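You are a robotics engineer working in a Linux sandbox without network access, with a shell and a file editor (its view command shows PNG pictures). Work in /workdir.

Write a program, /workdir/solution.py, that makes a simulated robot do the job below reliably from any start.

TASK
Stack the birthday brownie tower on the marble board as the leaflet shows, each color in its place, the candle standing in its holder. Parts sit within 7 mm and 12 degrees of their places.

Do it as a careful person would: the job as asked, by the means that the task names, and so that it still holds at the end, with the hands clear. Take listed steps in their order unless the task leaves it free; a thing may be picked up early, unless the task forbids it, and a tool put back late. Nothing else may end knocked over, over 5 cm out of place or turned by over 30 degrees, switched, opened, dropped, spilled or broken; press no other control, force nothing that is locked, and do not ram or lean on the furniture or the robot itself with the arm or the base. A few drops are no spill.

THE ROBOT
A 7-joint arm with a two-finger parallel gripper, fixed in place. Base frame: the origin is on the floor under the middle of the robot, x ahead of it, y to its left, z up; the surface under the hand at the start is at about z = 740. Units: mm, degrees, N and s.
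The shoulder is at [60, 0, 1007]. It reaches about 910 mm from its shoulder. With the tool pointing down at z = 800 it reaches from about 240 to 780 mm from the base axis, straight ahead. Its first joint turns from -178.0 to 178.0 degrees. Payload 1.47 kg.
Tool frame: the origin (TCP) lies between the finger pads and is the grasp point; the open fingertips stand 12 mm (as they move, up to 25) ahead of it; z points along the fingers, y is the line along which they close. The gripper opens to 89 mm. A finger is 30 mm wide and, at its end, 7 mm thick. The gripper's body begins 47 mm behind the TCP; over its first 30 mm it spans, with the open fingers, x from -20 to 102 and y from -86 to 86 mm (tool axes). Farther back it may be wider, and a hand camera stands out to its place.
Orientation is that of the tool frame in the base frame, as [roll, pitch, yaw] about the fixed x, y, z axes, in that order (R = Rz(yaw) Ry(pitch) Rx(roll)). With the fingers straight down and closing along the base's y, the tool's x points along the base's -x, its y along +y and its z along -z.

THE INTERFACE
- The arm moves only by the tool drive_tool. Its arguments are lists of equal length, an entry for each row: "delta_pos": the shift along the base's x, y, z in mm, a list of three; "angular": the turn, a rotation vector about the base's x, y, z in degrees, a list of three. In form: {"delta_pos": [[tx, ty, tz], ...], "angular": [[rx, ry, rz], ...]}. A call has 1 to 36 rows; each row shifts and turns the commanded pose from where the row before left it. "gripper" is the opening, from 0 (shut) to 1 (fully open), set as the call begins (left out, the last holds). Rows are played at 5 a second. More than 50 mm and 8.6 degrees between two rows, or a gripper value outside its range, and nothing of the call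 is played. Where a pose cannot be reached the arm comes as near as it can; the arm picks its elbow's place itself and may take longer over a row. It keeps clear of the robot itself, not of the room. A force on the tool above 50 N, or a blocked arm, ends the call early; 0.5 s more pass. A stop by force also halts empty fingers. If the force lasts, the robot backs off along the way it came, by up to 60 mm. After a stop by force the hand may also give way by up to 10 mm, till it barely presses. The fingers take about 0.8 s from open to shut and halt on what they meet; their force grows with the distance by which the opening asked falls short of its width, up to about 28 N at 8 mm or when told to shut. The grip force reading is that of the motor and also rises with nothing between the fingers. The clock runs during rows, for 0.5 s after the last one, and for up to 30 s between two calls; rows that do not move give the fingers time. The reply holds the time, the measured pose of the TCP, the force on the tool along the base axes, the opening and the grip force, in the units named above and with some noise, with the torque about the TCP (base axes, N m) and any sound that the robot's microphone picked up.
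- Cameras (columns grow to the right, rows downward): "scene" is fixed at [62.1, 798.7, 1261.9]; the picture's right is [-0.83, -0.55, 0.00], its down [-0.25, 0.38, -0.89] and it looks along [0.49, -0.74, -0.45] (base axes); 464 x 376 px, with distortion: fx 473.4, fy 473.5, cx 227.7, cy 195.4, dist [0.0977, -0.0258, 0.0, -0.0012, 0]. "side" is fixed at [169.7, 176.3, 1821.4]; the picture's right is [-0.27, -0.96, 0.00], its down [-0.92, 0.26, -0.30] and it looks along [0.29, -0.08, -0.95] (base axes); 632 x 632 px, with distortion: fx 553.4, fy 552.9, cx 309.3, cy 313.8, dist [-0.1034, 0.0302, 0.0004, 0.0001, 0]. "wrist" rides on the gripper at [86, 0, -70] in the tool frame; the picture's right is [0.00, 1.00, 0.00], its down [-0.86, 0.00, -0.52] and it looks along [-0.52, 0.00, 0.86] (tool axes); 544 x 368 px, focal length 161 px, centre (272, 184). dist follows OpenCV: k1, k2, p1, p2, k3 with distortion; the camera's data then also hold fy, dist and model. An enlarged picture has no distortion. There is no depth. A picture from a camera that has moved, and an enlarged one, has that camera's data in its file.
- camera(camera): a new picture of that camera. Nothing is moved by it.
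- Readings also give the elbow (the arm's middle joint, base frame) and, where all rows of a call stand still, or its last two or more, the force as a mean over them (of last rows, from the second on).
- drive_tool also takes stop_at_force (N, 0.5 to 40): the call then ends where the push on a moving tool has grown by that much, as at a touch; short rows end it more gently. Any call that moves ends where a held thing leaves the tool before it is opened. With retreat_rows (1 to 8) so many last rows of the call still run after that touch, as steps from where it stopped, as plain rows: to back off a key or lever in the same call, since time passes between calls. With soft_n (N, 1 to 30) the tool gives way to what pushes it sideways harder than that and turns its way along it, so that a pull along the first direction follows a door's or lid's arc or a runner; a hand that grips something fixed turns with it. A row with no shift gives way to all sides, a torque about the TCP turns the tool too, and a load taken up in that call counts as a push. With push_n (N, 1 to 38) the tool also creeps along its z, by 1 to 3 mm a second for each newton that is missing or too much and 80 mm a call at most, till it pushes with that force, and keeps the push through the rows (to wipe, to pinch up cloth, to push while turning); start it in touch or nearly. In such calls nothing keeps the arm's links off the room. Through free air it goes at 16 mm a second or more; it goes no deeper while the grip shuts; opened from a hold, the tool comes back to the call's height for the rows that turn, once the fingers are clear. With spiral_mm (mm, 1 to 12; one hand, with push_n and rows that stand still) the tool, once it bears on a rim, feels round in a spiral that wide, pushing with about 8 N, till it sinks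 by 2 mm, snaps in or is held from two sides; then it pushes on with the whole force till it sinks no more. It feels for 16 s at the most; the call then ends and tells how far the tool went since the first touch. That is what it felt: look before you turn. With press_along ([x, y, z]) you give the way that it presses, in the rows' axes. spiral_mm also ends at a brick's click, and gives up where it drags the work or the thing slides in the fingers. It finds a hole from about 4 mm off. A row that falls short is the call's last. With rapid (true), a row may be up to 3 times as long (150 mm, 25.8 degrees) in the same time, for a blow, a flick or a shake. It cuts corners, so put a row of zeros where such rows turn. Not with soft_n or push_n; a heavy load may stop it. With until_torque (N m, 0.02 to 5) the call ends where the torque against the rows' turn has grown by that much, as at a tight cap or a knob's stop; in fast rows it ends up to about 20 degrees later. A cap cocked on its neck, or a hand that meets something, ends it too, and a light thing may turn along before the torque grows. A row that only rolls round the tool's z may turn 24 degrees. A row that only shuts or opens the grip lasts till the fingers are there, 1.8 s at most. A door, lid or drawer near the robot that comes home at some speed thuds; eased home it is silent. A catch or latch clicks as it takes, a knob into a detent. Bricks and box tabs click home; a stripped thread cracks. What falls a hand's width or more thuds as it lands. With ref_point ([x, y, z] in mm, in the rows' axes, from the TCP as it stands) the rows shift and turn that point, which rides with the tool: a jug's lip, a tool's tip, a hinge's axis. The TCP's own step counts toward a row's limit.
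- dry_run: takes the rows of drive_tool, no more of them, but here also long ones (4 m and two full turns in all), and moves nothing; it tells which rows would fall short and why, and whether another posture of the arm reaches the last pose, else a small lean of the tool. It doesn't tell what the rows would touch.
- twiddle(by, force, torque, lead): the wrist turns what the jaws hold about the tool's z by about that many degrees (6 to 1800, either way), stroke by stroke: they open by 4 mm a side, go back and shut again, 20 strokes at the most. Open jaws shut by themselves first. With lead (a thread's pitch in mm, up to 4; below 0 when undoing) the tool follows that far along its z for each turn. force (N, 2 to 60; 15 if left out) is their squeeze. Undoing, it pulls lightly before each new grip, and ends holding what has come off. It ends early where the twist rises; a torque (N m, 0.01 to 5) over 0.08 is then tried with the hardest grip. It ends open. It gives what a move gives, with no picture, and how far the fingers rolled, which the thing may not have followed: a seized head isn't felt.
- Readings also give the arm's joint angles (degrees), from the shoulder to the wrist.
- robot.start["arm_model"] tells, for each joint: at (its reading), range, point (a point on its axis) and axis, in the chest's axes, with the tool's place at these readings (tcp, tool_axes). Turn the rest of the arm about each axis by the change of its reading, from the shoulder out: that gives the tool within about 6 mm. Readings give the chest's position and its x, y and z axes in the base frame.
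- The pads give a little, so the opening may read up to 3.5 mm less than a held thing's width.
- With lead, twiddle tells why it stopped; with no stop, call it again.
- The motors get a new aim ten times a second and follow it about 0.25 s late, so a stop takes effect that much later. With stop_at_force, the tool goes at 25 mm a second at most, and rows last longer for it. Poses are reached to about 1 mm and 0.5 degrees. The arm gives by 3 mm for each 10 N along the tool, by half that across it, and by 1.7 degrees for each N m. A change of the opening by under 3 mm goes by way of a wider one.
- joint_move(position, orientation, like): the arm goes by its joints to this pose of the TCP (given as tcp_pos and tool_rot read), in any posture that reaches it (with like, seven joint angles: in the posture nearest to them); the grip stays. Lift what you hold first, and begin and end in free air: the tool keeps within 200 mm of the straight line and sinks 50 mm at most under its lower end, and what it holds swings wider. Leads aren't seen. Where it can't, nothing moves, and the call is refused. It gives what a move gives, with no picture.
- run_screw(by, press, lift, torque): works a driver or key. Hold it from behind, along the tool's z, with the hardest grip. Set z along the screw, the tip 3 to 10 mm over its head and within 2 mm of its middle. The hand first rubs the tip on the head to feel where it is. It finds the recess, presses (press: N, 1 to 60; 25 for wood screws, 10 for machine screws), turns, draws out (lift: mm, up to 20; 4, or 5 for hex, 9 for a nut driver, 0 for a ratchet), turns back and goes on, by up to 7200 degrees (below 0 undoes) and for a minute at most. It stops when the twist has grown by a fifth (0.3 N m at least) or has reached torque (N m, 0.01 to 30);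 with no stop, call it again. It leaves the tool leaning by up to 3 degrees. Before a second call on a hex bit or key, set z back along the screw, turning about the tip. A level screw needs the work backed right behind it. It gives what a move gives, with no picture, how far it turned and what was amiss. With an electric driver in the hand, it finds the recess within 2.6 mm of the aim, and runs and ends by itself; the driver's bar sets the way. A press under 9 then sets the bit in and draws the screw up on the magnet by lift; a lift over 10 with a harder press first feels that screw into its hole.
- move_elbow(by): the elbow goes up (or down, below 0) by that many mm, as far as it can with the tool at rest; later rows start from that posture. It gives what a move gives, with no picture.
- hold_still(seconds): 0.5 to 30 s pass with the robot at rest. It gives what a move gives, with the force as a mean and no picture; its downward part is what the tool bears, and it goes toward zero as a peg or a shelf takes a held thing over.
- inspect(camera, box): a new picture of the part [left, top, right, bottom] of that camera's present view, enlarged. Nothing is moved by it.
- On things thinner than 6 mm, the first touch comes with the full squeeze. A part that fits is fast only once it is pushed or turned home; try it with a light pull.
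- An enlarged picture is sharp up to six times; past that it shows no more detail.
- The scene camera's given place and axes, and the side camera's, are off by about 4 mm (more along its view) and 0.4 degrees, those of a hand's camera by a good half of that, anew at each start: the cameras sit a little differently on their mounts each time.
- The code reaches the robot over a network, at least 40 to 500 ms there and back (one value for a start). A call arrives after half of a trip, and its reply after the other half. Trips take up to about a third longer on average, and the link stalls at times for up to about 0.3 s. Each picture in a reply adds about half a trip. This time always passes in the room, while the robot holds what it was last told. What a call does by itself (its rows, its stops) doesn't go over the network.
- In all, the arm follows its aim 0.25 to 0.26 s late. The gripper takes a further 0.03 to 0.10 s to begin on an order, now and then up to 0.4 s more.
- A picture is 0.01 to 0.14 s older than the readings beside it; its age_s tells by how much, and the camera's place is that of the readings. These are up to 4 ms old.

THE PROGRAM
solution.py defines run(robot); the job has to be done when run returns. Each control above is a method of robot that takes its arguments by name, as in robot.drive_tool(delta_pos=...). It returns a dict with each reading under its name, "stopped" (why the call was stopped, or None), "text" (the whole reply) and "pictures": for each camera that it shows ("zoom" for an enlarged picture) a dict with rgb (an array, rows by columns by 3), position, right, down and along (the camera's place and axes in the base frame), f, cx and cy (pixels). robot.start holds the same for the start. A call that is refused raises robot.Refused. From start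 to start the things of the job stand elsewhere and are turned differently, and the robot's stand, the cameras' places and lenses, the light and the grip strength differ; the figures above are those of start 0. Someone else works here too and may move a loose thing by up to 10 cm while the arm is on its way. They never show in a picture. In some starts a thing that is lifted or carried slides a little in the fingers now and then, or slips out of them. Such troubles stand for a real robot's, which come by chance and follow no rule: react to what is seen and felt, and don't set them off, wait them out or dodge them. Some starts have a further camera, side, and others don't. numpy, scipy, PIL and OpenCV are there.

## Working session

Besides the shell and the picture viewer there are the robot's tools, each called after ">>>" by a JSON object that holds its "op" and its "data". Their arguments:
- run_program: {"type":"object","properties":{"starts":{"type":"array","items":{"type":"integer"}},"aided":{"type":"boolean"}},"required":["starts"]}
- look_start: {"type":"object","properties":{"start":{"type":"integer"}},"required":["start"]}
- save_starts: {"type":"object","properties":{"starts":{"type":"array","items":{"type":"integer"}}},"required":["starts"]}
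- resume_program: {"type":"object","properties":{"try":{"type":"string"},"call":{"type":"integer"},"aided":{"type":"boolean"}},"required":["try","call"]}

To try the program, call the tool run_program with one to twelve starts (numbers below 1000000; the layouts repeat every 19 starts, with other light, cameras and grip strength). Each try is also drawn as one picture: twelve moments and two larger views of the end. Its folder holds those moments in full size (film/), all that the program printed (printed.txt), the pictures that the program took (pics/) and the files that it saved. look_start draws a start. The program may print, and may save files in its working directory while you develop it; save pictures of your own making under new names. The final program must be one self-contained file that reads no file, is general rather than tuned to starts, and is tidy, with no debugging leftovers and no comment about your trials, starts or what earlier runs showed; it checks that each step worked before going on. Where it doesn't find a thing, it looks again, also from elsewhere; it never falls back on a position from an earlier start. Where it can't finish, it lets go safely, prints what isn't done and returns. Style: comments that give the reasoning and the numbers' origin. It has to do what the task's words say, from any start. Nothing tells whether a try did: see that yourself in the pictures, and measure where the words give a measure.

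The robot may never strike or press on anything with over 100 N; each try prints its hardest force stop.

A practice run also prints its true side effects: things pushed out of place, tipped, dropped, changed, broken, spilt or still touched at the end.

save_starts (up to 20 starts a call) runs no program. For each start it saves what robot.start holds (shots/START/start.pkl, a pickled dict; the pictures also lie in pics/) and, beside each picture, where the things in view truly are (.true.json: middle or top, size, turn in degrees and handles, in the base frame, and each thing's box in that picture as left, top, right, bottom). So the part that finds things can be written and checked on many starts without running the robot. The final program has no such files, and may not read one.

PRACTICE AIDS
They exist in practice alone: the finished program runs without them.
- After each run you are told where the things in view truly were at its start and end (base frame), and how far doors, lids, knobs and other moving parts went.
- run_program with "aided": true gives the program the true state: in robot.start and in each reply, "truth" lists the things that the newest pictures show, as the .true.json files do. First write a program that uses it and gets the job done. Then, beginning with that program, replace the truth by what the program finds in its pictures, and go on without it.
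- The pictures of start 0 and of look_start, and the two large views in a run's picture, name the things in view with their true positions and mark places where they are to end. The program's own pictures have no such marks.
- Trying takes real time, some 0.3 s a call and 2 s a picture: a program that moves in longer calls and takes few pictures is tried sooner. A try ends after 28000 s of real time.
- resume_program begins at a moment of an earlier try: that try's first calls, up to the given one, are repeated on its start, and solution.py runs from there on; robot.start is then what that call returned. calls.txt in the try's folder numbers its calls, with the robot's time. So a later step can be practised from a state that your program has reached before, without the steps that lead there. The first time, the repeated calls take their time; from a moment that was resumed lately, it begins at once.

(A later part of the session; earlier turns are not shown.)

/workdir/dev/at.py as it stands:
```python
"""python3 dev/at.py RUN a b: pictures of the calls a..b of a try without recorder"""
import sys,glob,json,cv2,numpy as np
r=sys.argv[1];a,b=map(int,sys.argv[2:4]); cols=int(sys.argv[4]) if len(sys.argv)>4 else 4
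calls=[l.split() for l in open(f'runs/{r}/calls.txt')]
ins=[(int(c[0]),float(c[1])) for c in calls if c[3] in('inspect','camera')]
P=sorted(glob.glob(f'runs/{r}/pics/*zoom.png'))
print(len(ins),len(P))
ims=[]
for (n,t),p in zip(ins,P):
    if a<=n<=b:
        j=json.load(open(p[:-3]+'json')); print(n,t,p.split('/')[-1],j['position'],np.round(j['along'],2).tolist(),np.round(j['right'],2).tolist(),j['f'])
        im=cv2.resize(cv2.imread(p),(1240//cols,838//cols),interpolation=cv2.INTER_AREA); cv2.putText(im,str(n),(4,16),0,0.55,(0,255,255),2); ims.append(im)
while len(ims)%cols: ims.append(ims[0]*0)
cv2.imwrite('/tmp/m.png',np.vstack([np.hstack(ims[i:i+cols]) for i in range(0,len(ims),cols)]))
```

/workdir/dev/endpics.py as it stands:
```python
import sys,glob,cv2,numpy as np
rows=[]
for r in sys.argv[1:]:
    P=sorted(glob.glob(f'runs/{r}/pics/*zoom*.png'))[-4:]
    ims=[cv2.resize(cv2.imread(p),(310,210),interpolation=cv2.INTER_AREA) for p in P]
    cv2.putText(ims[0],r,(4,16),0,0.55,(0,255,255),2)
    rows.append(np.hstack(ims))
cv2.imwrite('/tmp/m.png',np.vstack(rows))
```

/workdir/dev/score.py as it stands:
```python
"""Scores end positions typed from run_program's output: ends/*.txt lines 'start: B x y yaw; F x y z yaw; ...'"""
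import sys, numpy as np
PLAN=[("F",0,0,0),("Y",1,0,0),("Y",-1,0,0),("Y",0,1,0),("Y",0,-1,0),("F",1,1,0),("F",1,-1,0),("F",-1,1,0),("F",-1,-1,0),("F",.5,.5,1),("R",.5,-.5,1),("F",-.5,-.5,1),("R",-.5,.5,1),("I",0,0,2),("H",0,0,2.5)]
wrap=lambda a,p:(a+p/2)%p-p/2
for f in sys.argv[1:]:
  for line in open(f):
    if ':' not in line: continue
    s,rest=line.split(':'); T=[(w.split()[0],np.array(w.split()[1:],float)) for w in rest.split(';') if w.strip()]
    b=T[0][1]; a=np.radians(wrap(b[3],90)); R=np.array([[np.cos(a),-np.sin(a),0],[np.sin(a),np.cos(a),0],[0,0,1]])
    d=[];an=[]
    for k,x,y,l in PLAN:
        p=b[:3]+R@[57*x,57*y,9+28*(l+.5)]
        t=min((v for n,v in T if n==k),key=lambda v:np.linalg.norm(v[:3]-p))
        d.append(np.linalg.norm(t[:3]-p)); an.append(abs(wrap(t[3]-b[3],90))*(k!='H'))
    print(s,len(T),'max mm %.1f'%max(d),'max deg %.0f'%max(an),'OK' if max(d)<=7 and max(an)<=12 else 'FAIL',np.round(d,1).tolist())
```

>>> {"op": "run_program", "data": {"starts": [218,219,220,221,222,223]}}

```text
start 218: the program ran to its end; ended at 760 s after 406 calls; force stops 0; side effects: none; picture: runs/049_start218/film.png
truly, at the start (base frame, mm): marble board middle [598.0, 14.0, 749.0], turned -93.0 degrees; fudge brownie middle [595.0, 265.0, 758.0], turned -80.0 degrees; blondie middle [581.0, -366.0, 758.0], turned -95.0 degrees; blondie middle [567.0, 408.0, 758.0], turned -77.0 degrees; blondie middle [512.0, -286.0, 758.0], turned -98.0 degrees; blondie middle [684.0, 208.0, 758.0], turned -82.0 degrees; fudge brownie middle [595.0, -221.0, 758.0], turned -93.0 degrees; fudge brownie middle [656.0, 351.0, 758.0], turned -77.0 degrees; fudge brownie middle [505.0, -359.0, 758.0], turned -95.0 degrees; fudge brownie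 middle [581.0, 336.0, 758.0], turned -76.0 degrees; red velvet square middle [498.0, -432.0, 758.0], turned -95.0 degrees; fudge brownie middle [670.0, 279.0, 758.0], turned -74.0 degrees; fudge brownie middle [588.0, -294.0, 758.0], turned -98.0 degrees; red velvet square middle [519.0, -214.0, 758.0], turned -95.0 degrees; iced square middle [609.0, 193.0, 758.0], turned -79.0 degrees; candle holder middle [700.0, -145.0, 762.0], turned -74.0 degrees
truly, at the end (base frame, mm): marble board middle [598.0, 14.0, 749.0], turned -93.0 degrees; fudge brownie middle [658.0, 71.0, 772.0], turned -93.0 degrees; blondie middle [603.0, 68.0, 772.0], turned -3.0 degrees; blondie middle [596.0, -45.0, 772.0], turned -3.0 degrees; blondie middle [538.0, 17.0, 772.0], turned -93.0 degrees; blondie middle [656.0, 10.0, 772.0], turned -93.0 degrees; fudge brownie middle [653.0, -49.0, 772.0], turned -93.0 degrees; fudge brownie middle [630.0, 41.0, 800.0], turned -93.0 degrees; fudge brownie middle [571.0, -13.0, 800.0], turned -3.0 degrees; fudge brownie middle [540.0, -44.0, 772.0], turned -93.0 degrees; red velvet square middle [571.0, 44.0, 800.0], turned 177.0 degrees; fudge brownie middle [598.0, 13.0, 772.0], turned -93.0 degrees; fudge brownie middle [545.0, 76.0, 772.0], turned -93.0 degrees; red velvet square middle [626.0, -16.0, 800.0], turned 177.0 degrees; iced square middle [597.0, 13.0, 828.0], turned -93.0 degrees; candle holder middle [597.0, 13.0, 842.0], turned -53.0 degrees
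Looking again (Mishap): stopped in row 9: the held thing left the tool; the commanded pose is now the measured one
Looking again (Mishap): stopped in row 8: the held thing left the tool; the commanded pose is now the measured one
The tower stands, with holder and candle.

start 219: the program ran to its end; ended at 496 s after 355 calls; force stops 0; side effects: none; picture: runs/049_start219/film.png
truly, at the start (base frame, mm): marble board middle [575.0, -4.0, 749.0], turned -88.0 degrees; fudge brownie middle [500.0, 249.0, 758.0], turned -70.0 degrees; blondie middle [565.0, -342.0, 758.0], turned -86.0 degrees; blondie middle [447.0, 385.0, 758.0], turned -67.0 degrees; blondie middle [484.0, -274.0, 758.0], turned -88.0 degrees; blondie middle [597.0, 208.0, 758.0], turned -72.0 degrees; fudge brownie middle [555.0, -196.0, 758.0], turned -83.0 degrees; fudge brownie middle [544.0, 344.0, 758.0], turned -67.0 degrees; fudge brownie middle [489.0, -347.0, 758.0], turned -86.0 degrees; fudge brownie middle [474.0, 317.0, 758.0], turned -66.0 degrees; red velvet square middle [494.0, -420.0, 758.0], turned -86.0 degrees; fudge brownie middle [571.0, 276.0, 758.0], turned -64.0 degrees; fudge brownie middle [560.0, -269.0, 758.0], turned -89.0 degrees; red velvet square middle [479.0, -202.0, 758.0], turned -86.0 degrees; iced square middle [526.0, 180.0, 758.0], turned -69.0 degrees; candle holder middle [751.0, -178.0, 762.0], turned -65.0 degrees
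truly, at the end (base frame, mm): marble board middle [575.0, -4.0, 749.0], turned -88.0 degrees; fudge brownie middle [634.0, -63.0, 772.0], turned -89.0 degrees; blondie middle [575.0, 51.0, 772.0], turned 1.0 degrees; blondie middle [576.0, -64.0, 772.0], turned 1.0 degrees; blondie middle [517.0, -6.0, 772.0], turned -89.0 degrees; blondie middle [633.0, -4.0, 772.0], turned -89.0 degrees; fudge brownie middle [575.0, -4.0, 772.0], turned -88.0 degrees; fudge brownie middle [604.0, 25.0, 800.0], turned -89.0 degrees; fudge brownie middle [547.0, -34.0, 800.0], turned -89.0 degrees; fudge brownie middle [521.0, -67.0, 772.0], turned -89.0 degrees; red velvet square middle [546.0, 27.0, 800.0], turned -89.0 degrees; fudge brownie middle [631.0, 57.0, 772.0], turned -89.0 degrees; fudge brownie middle [517.0, 54.0, 772.0], turned -89.0 degrees; red velvet square middle [605.0, -33.0, 800.0], turned 1.0 degrees; iced square middle [576.0, -4.0, 828.0], turned -89.0 degrees; candle holder middle [577.0, -4.0, 842.0], turned -20.0 degrees
The tower stands, with holder and candle.

start 220: the program ran to its end; ended at 486 s after 338 calls; force stops 0; side effects: none; picture: runs/049_start220/film.png
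truly, at the start (base frame, mm): marble board middle [582.0, 2.0, 749.0], turned -83.0 degrees; fudge brownie middle [449.0, 282.0, 758.0], turned -108.0 degrees; blondie middle [547.0, -344.0, 758.0], turned -83.0 degrees; blondie middle [491.0, 422.0, 758.0], turned -105.0 degrees; blondie middle [463.0, -280.0, 758.0], turned -86.0 degrees; blondie middle [501.0, 191.0, 758.0], turned -110.0 degrees; fudge brownie middle [531.0, -199.0, 758.0], turned -81.0 degrees; fudge brownie middle [543.0, 330.0, 758.0], turned -105.0 degrees; fudge brownie middle [472.0, -353.0, 758.0], turned -83.0 degrees; fudge brownie middle [470.0, 352.0, 758.0], turned -103.0 degrees; red velvet square middle [480.0, -425.0, 758.0], turned -83.0 degrees; fudge brownie middle [522.0, 261.0, 758.0], turned -102.0 degrees; fudge brownie middle [539.0, -272.0, 758.0], turned -86.0 degrees; red velvet square middle [455.0, -208.0, 758.0], turned -83.0 degrees; iced square middle [429.0, 212.0, 758.0], turned -107.0 degrees; candle holder middle [770.0, -123.0, 762.0], turned -118.0 degrees
truly, at the end (base frame, mm): marble board middle [582.0, 2.0, 749.0], turned -83.0 degrees; fudge brownie middle [533.0, -64.0, 772.0], turned -84.0 degrees; blondie middle [575.0, 60.0, 772.0], turned -173.0 degrees; blondie middle [587.0, -54.0, 772.0], turned -174.0 degrees; blondie middle [523.0, -5.0, 772.0], turned -84.0 degrees; blondie middle [638.0, 7.0, 772.0], turned -84.0 degrees; fudge brownie middle [581.0, 2.0, 772.0], turned -83.0 degrees; fudge brownie middle [608.0, 34.0, 800.0], turned -84.0 degrees; fudge brownie middle [517.0, 52.0, 772.0], turned -83.0 degrees; fudge brownie middle [559.0, -30.0, 800.0], turned -83.0 degrees; red velvet square middle [550.0, 31.0, 800.0], turned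 -83.0 degrees; fudge brownie middle [648.0, -48.0, 772.0], turned -173.0 degrees; fudge brownie middle [635.0, 64.0, 772.0], turned -84.0 degrees; red velvet square middle [614.0, -24.0, 800.0], turned -173.0 degrees; iced square middle [582.0, 2.0, 828.0], turned -83.0 degrees; candle holder middle [583.0, 2.0, 842.0], turned -73.0 degrees
The tower stands, with holder and candle.

start 221: the program ran to its end; ended at 748 s after 387 calls; force stops 0; side effects: none; picture: runs/049_start221/film.png
truly, at the start (base frame, mm): marble board middle [629.0, 18.0, 749.0], turned -88.0 degrees; fudge brownie middle [612.0, 271.0, 758.0], turned -73.0 degrees; blondie middle [530.0, -357.0, 758.0], turned -110.0 degrees; blondie middle [566.0, 410.0, 758.0], turned -70.0 degrees; blondie middle [483.0, -262.0, 758.0], turned -112.0 degrees; blondie middle [707.0, 226.0, 758.0], turned -75.0 degrees; fudge brownie middle [579.0, -220.0, 758.0], turned -107.0 degrees; fudge brownie middle [661.0, 364.0, 758.0], turned -70.0 degrees; fudge brownie middle [458.0, -331.0, 758.0], turned -110.0 degrees; fudge brownie middle [589.0, 340.0, 758.0], turned -68.0 degrees; red velvet square middle [433.0, -400.0, 758.0], turned -109.0 degrees; fudge brownie middle [684.0, 295.0, 758.0], turned -67.0 degrees; fudge brownie middle [555.0, -288.0, 758.0], turned -113.0 degrees; red velvet square middle [508.0, -194.0, 758.0], turned -109.0 degrees; iced square middle [635.0, 202.0, 758.0], turned -72.0 degrees; candle holder middle [767.0, -167.0, 762.0], turned -73.0 degrees
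truly, at the end (base frame, mm): marble board middle [629.0, 18.0, 749.0], turned -88.0 degrees; fudge brownie middle [684.0, 80.0, 772.0], turned -88.0 degrees; blondie middle [631.0, -37.0, 772.0], turned -177.0 degrees; blondie middle [627.0, 74.0, 772.0], turned 3.0 degrees; blondie middle [571.0, 19.0, 772.0], turned -88.0 degrees; blondie middle [685.0, 21.0, 772.0], turned -88.0 degrees; fudge brownie middle [603.0, -12.0, 800.0], turned -88.0 degrees; fudge brownie middle [570.0, 76.0, 772.0], turned -88.0 degrees; fudge brownie middle [574.0, -44.0, 772.0], turned -88.0 degrees; fudge brownie middle [688.0, -40.0, 772.0], turned -88.0 degrees; red velvet square middle [599.0, 49.0, 800.0], turned -88.0 degrees; fudge brownie middle [629.0, 17.0, 772.0], turned -88.0 degrees; fudge brownie middle [657.0, 48.0, 800.0], turned -178.0 degrees; red velvet square middle [660.0, -9.0, 800.0], turned -178.0 degrees; iced square middle [628.0, 19.0, 828.0], turned -87.0 degrees; candle holder middle [628.0, 20.0, 842.0], turned -107.0 degrees
Looking again (Mishap): the fudge is no longer where it was
The tower stands, with holder and candle.

start 222: the program ran to its end; ended at 627 s after 345 calls; force stops 0; side effects: none; picture: runs/049_start222/film.png
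truly, at the start (base frame, mm): marble board middle [629.0, 12.0, 749.0], turned -86.0 degrees; fudge brownie middle [574.0, 280.0, 758.0], turned -81.0 degrees; blondie middle [522.0, -342.0, 758.0], turned -91.0 degrees; blondie middle [547.0, 423.0, 758.0], turned -78.0 degrees; blondie middle [447.0, -267.0, 758.0], turned -93.0 degrees; blondie middle [662.0, 222.0, 758.0], turned -83.0 degrees; fudge brownie middle [525.0, -196.0, 758.0], turned -88.0 degrees; fudge brownie middle [635.0, 365.0, 758.0], turned -78.0 degrees; fudge brownie middle [446.0, -340.0, 758.0], turned -91.0 degrees; fudge brownie middle [561.0, 352.0, 758.0], turned -76.0 degrees; red velvet square middle [444.0, -413.0, 758.0], turned -91.0 degrees; fudge brownie middle [649.0, 294.0, 758.0], turned -75.0 degrees; fudge brownie middle [523.0, -269.0, 758.0], turned -94.0 degrees; red velvet square middle [449.0, -194.0, 758.0], turned -91.0 degrees; iced square middle [587.0, 208.0, 758.0], turned -80.0 degrees; candle holder middle [715.0, -157.0, 762.0], turned -56.0 degrees
truly, at the end (base frame, mm): marble board middle [629.0, 12.0, 749.0], turned -86.0 degrees; fudge brownie middle [693.0, -40.0, 772.0], turned 4.0 degrees; blondie middle [625.0, 70.0, 772.0], turned -176.0 degrees; blondie middle [633.0, -45.0, 772.0], turned 4.0 degrees; blondie middle [571.0, 8.0, 772.0], turned -86.0 degrees; blondie middle [684.0, 15.0, 772.0], turned -86.0 degrees; fudge brownie middle [682.0, 76.0, 772.0], turned -86.0 degrees; fudge brownie middle [656.0, 44.0, 800.0], turned -86.0 degrees; fudge brownie middle [604.0, -20.0, 800.0], turned 4.0 degrees; fudge brownie middle [568.0, 67.0, 772.0], turned -86.0 degrees; red velvet square middle [599.0, 41.0, 800.0], turned -86.0 degrees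; fudge brownie middle [631.0, 13.0, 772.0], turned -86.0 degrees; fudge brownie middle [578.0, -51.0, 772.0], turned -86.0 degrees; red velvet square middle [659.0, -15.0, 800.0], turned -176.0 degrees; iced square middle [628.0, 13.0, 828.0], turned -86.0 degrees; candle holder middle [628.0, 14.0, 842.0], turned -2.0 degrees
The tower stands, with holder and candle.

start 223: the program ran to its end; ended at 597 s after 374 calls; force stops 0; side effects: none; picture: runs/049_start223/film.png
truly, at the start (base frame, mm): marble board middle [578.0, -6.0, 749.0], turned -93.0 degrees; fudge brownie middle [573.0, 294.0, 758.0], turned -85.0 degrees; blondie middle [601.0, -325.0, 758.0], turned -74.0 degrees; blondie middle [558.0, 439.0, 758.0], turned -82.0 degrees; blondie middle [508.0, -276.0, 758.0], turned -76.0 degrees; blondie middle [656.0, 229.0, 758.0], turned -88.0 degrees; fudge brownie middle [561.0, -185.0, 758.0], turned -71.0 degrees; fudge brownie middle [641.0, 375.0, 758.0], turned -82.0 degrees; fudge brownie middle [528.0, -346.0, 758.0], turned -74.0 degrees; fudge brownie middle [565.0, 367.0, 758.0], turned -81.0 degrees; red velvet square middle [548.0, -416.0, 758.0], turned -74.0 degrees; fudge brownie middle [649.0, 302.0, 758.0], turned -79.0 degrees; fudge brownie middle [581.0, -255.0, 758.0], turned -77.0 degrees; red velvet square middle [488.0, -206.0, 758.0], turned -73.0 degrees; iced square middle [580.0, 222.0, 758.0], turned -84.0 degrees; candle holder middle [872.0, -45.0, 762.0], turned -101.0 degrees
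truly, at the end (base frame, mm): marble board middle [578.0, -6.0, 749.0], turned -93.0 degrees; fudge brownie middle [631.0, -69.0, 772.0], turned -93.0 degrees; blondie middle [580.0, 49.0, 772.0], turned -3.0 degrees; blondie middle [575.0, -64.0, 772.0], turned -93.0 degrees; blondie middle [519.0, -3.0, 772.0], turned -94.0 degrees; blondie middle [635.0, -8.0, 772.0], turned -93.0 degrees; fudge brownie middle [577.0, -6.0, 772.0], turned -93.0 degrees; fudge brownie middle [609.0, 22.0, 800.0], turned -93.0 degrees; fudge brownie middle [548.0, -33.0, 800.0], turned -93.0 degrees; fudge brownie middle [517.0, -63.0, 772.0], turned -93.0 degrees; red velvet square middle [552.0, 26.0, 800.0], turned -93.0 degrees; fudge brownie middle [640.0, 51.0, 772.0], turned -93.0 degrees; fudge brownie middle [526.0, 57.0, 772.0], turned -93.0 degrees; red velvet square middle [605.0, -35.0, 800.0], turned -3.0 degrees; iced square middle [579.0, -7.0, 828.0], turned -3.0 degrees; candle holder middle [580.0, -6.0, 842.0], turned -169.0 degrees
Looking again (Mishap): stopped in row 8: the held thing left the tool; the commanded pose is now the measured one
The tower stands, with holder and candle.
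```

```bash
cd /workdir && cat > ends/049.txt <<'EOF'
218: B 598 14 749 -93; F 658 71 772 -93; Y 603 68 772 -3; Y 596 -45 772 -3; Y 538 17 772 -93; Y 656 10 772 -93; F 653 -49 772 -93; F 630 41 800 -93; F 571 -13 800 -3; F 540 -44 772 -93; R 571 44 800 177; F 598 13 772 -93; F 545 76 772 -93; R 626 -16 800 177; I 597 13 828 -93; H 597 13 842 -53
219: B 575 -4 749 -88; F 634 -63 772 -89; Y 575 51 772 1; Y 576 -64 772 1; Y 517 -6 772 -89; Y 633 -4 772 -89; F 575 -4 772 -88; F 604 25 800 -89; F 547 -34 800 -89; F 521 -67 772 -89; R 546 27 800 -89; F 631 57 772 -89; F 517 54 772 -89; R 605 -33 800 1; I 576 -4 828 -89; H 577 -4 842 -20
220: B 582 2 749 -83; F 533 -64 772 -84; Y 575 60 772 -173; Y 587 -54 772 -174; Y 523 -5 772 -84; Y 638 7 772 -84; F 581 2 772 -83; F 608 34 800 -84; F 517 52 772 -83; F 559 -30 800 -83; R 550 31 800 -83; F 648 -48 772 -173; F 635 64 772 -84; R 614 -24 800 -173; I 582 2 828 -83; H 583 2 842 -73
221: B 629 18 749 -88; F 684 80 772 -88; Y 631 -37 772 -177; Y 627 74 772 3; Y 571 19 772 -88; Y 685 21 772 -88; F 603 -12 800 -88; F 570 76 772 -88; F 574 -44 772 -88; F 688 -40 772 -88; R 599 49 800 -88; F 629 17 772 -88; F 657 48 800 -178; R 660 -9 800 -178; I 628 19 828 -87; H 628 20 842 -107
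222: B 629 12 749 -86; F 693 -40 772 4; Y 625 70 772 -176; Y 633 -45 772 4; Y 571 8 772 -86; Y 684 15 772 -86; F 682 76 772 -86; F 656 44 800 -86; F 604 -20 800 4; F 568 67 772 -86; R 599 41 800 -86; F 631 13 772 -86; F 578 -51 772 -86; R 659 -15 800 -176; I 628 13 828 -86; H 628 14 842 -2
223: B 578 -6 749 -93; F 631 -69 772 -93; Y 580 49 772 -3; Y 575 -64 772 -93; Y 519 -3 772 -94; Y 635 -8 772 -93; F 577 -6 772 -93; F 609 22 800 -93; F 548 -33 800 -93; F 517 -63 772 -93; R 552 26 800 -93; F 640 51 772 -93; F 526 57 772 -93; R 605 -35 800 -3; I 579 -7 828 -3; H 580 -6 842 -169
EOF
python3 dev/score.py ends/049.txt
python3 dev/endpics.py 049_start218 049_start219 049_start220 049_start221 049_start222 049_start223; cp /tmp/m.png /tmp/m1.png
python3 dev/at.py 048_start216 36 101 4
```

```text
218 16 max mm 4.5 max deg 0 OK [1.0, 1.5, 3.1, 3.6, 2.3, 3.1, 3.3, 2.3, 4.5, 2.0, 1.0, 3.0, 0.1, 1.4, 1.4]
219 16 max mm 4.2 max deg 1 OK [0.0, 2.2, 1.0, 2.8, 3.2, 2.3, 4.0, 3.2, 4.2, 1.6, 1.6, 0.7, 3.5, 1.0, 2.0]
220 16 max mm 4.2 max deg 1 OK [1.0, 2.0, 2.4, 1.4, 2.0, 3.7, 2.5, 1.5, 2.6, 1.2, 1.2, 1.8, 4.2, 0.0, 1.0]
221 16 max mm 3.6 max deg 1 OK [1.0, 1.4, 3.2, 1.0, 2.0, 3.0, 3.0, 3.0, 3.0, 0.7, 1.6, 1.6, 3.6, 1.4, 2.2]
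222 16 max mm 3.3 max deg 0 OK [2.2, 2.1, 1.1, 1.1, 0.1, 3.2, 3.3, 2.1, 2.9, 1.7, 0.7, 2.1, 2.6, 1.4, 2.2]
223 16 max mm 3.7 max deg 1 OK [1.0, 1.0, 2.1, 2.2, 1.1, 3.7, 3.2, 3.7, 3.3, 1.5, 1.0, 0.1, 2.3, 1.4, 2.0]
89 89
36 63.9 046_zoom.png [691.3, -7.6, 906.6] [-0.52, 0.05, -0.85] [-0.09, -1.0, -0.0] 211.8
41 71.4 052_zoom.png [694.4, -12.3, 902.4] [-0.52, 0.05, -0.85] [-0.09, -1.0, -0.0] 520.3
44 74.5 055_zoom.png [701.6, 211.0, 882.5] [-0.52, -0.05, -0.85] [0.1, -0.99, -0.0] 373.1
51 83.3 064_zoom.png [753.4, -16.8, 908.8] [-0.52, 0.04, -0.85] [-0.09, -1.0, 0.0] 211.1
60 97.0 075_zoom.png [751.2, -14.4, 900.0] [-0.52, 0.04, -0.86] [-0.09, -1.0, 0.0] 515.8
63 100.7 079_zoom.png [630.3, -291.7, 883.5] [-0.51, -0.11, -0.85] [0.21, -0.98, -0.0] 376.3
70 110.1 087_zoom.png [637.0, -6.0, 905.1] [-0.52, 0.05, -0.85] [-0.09, -1.0, -0.01] 209.3
75 117.7 093_zoom.png [638.0, -5.1, 899.8] [-0.52, 0.05, -0.85] [-0.09, -1.0, 0.0] 515.8
78 121.7 097_zoom.png [593.5, 426.2, 885.4] [-0.51, -0.1, -0.86] [0.19, -0.98, -0.0] 379.6
85 131.3 105_zoom.png [617.9, 140.6, 903.0] [-0.05, -0.51, -0.86] [1.0, -0.09, 0.0] 208.1
90 138.8 111_zoom.png [621.4, 140.5, 900.7] [-0.05, -0.51, -0.86] [1.0, -0.09, -0.0] 520.3
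93 142.8 114_zoom.png [721.8, -346.7, 889.5] [-0.5, -0.13, -0.86] [0.25, -0.97, -0.0] 386.3
100 152.1 122_zoom.png [610.8, 25.5, 905.8] [-0.05, -0.51, -0.86] [1.0, -0.09, -0.0] 211.1
```

View /tmp/m1.png

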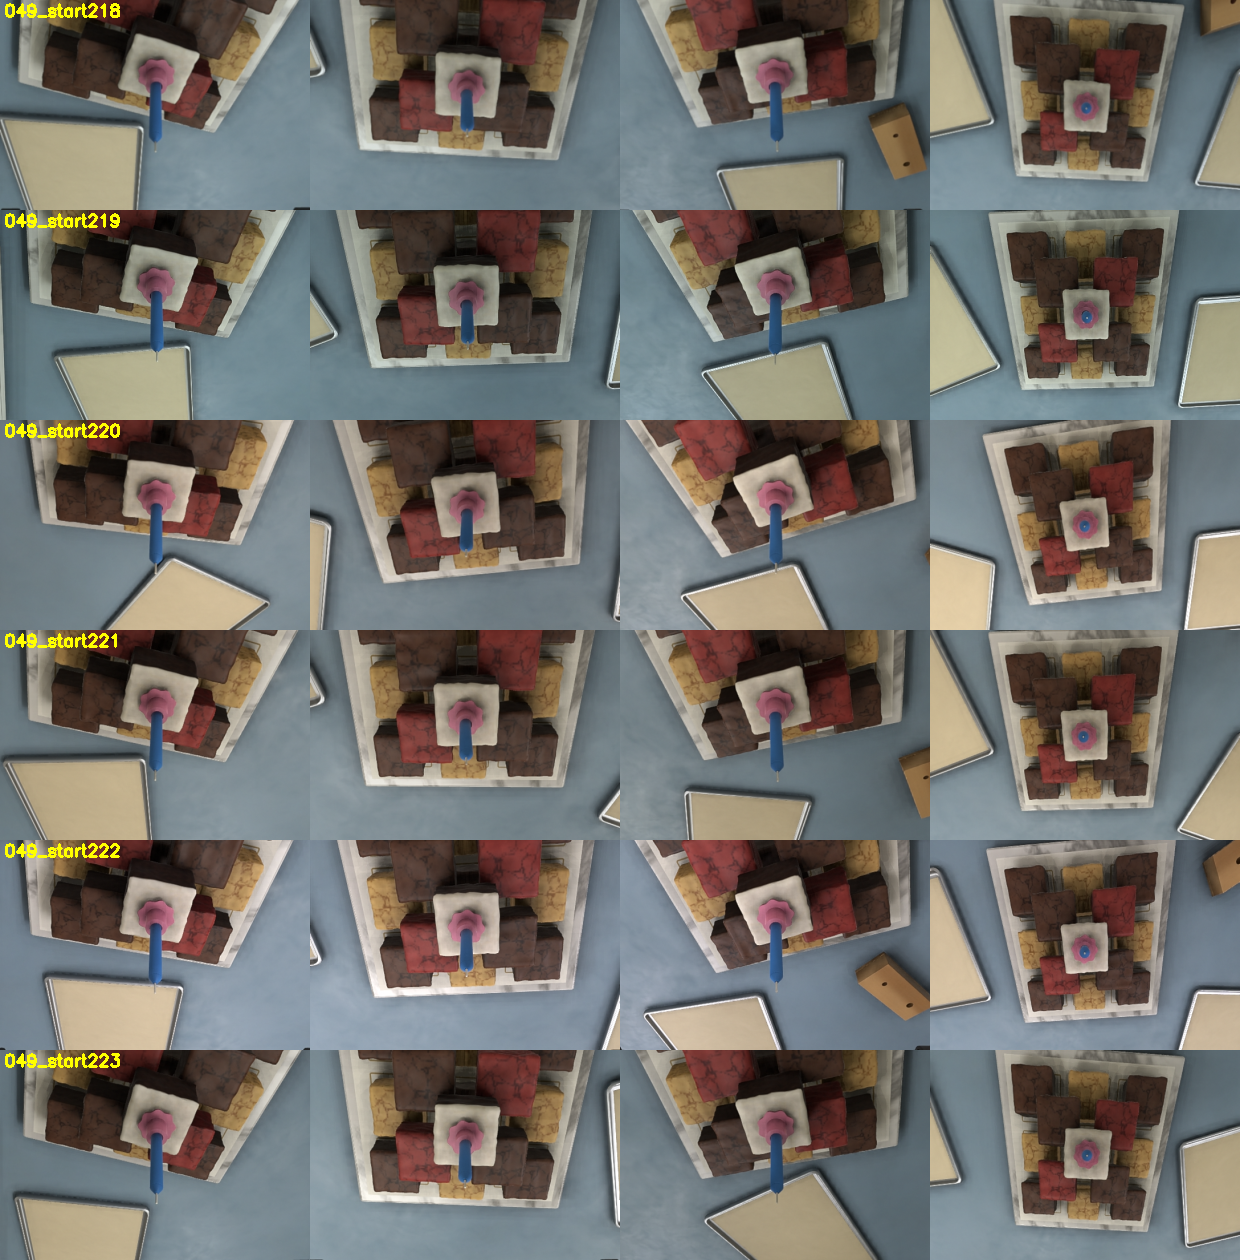

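View /tmp/m.png

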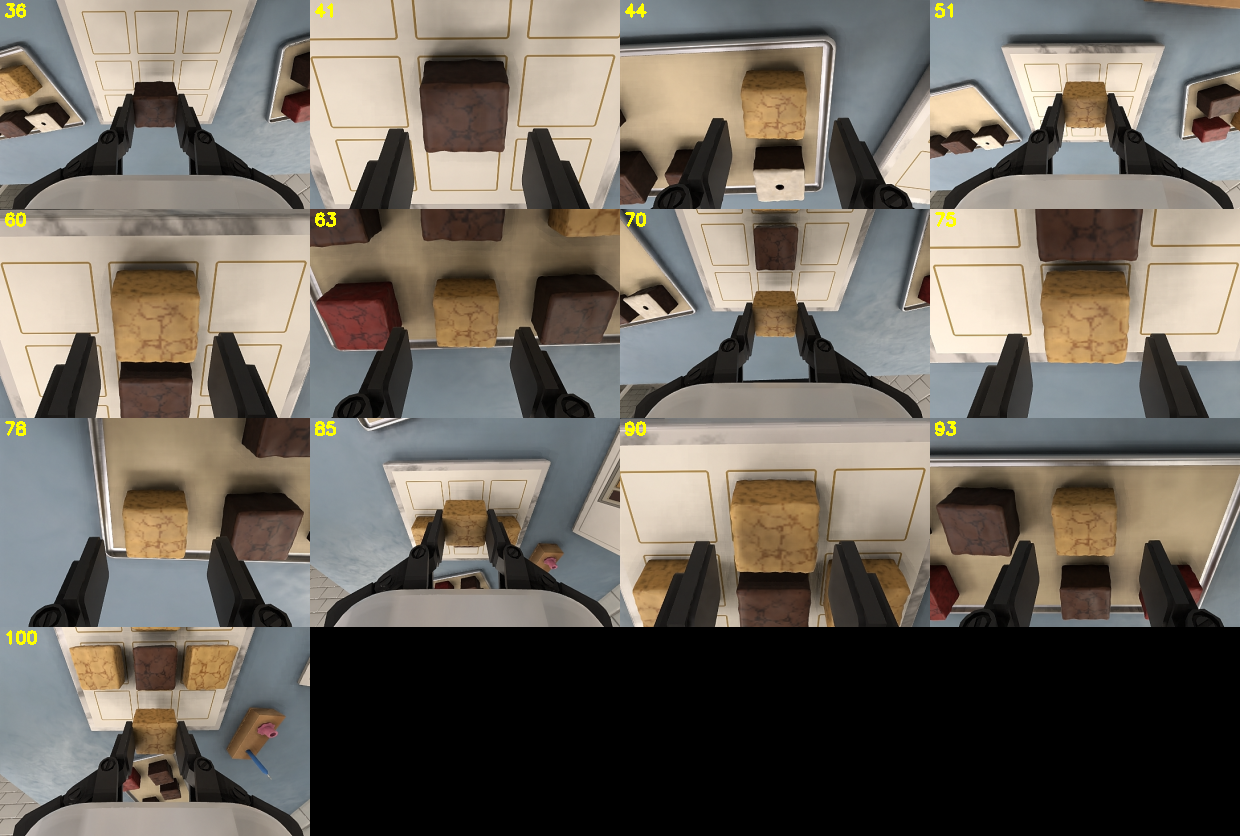

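```bash
cd /workdir && python3 - <<'EOF'
import cv2,numpy as np,glob
ims=[]
for n in ('04_107s','05_139s','06_174s','08_276s'):
    im=cv2.imread(f'runs/048_start216/film/{n}.png'); h,w=im.shape[:2]
    ims.append(cv2.resize(im[int(h*.4):int(h*.98),int(w*.2):int(w*.65)],None,fx=2.6*464/w,fy=2.6*464/w,interpolation=cv2.INTER_CUBIC))
cv2.imwrite('/tmp/m1.png',np.vstack([np.hstack(ims[:2]),np.hstack(ims[2:])]))
EOF
python3 dev/at.py 048_start216 235 275 4
```

```text
89 89
238 348.2 275_zoom.png [586.3, 117.0, 926.6] [-0.05, -0.52, -0.86] [1.0, -0.09, 0.0] 515.8
240 352.4 277_zoom.png [615.3, -3.6, 1035.2] [-0.44, 0.0, -0.9] [-0.0, -1.0, -0.0] 334.7
243 356.0 280_zoom.png [629.1, 209.7, 885.4] [-0.51, -0.08, -0.85] [0.16, -0.99, -0.0] 381.2
249 366.3 287_zoom.png [447.8, -251.6, 1090.2] [0.0, 0.0, -1.0] [-0.86, -0.5, -0.0] 243.1
251 369.5 289_zoom.png [562.2, -263.5, 1088.4] [-0.01, 0.0, -1.0] [0.0, -1.0, -0.0] 241.6
253 372.4 291_zoom.png [564.6, -3.9, 1083.1] [-0.01, 0.0, -1.0] [0.0, -1.0, -0.0] 238.2
255 375.2 293_zoom.png [564.8, 252.6, 1087.0] [0.0, -0.0, -1.0] [0.0, -1.0, 0.0] 241.1
257 378.4 296_zoom.png [454.1, 247.8, 1088.9] [0.0, -0.0, -1.0] [0.86, -0.5, 0.0] 242.9
259 383.0 298_zoom.png [611.3, -4.0, 1037.3] [-0.44, -0.0, -0.9] [0.0, -1.0, 0.0] 334.7
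262 386.5 301_zoom.png [655.4, 100.1, 907.7] [-0.4, 0.6, -0.69] [-0.83, -0.55, -0.0] 580.7
265 390.2 304_zoom.png [663.3, 218.9, 931.3] [-0.49, -0.16, -0.86] [0.32, -0.95, 0.0] 575.9
268 394.2 307_zoom.png [588.1, 313.6, 907.4] [0.04, -0.72, -0.69] [1.0, 0.06, 0.0] 573.1
271 398.8 311_zoom.png [679.3, 209.2, 882.6] [-0.51, -0.08, -0.86] [0.15, -0.99, 0.0] 376.3
```

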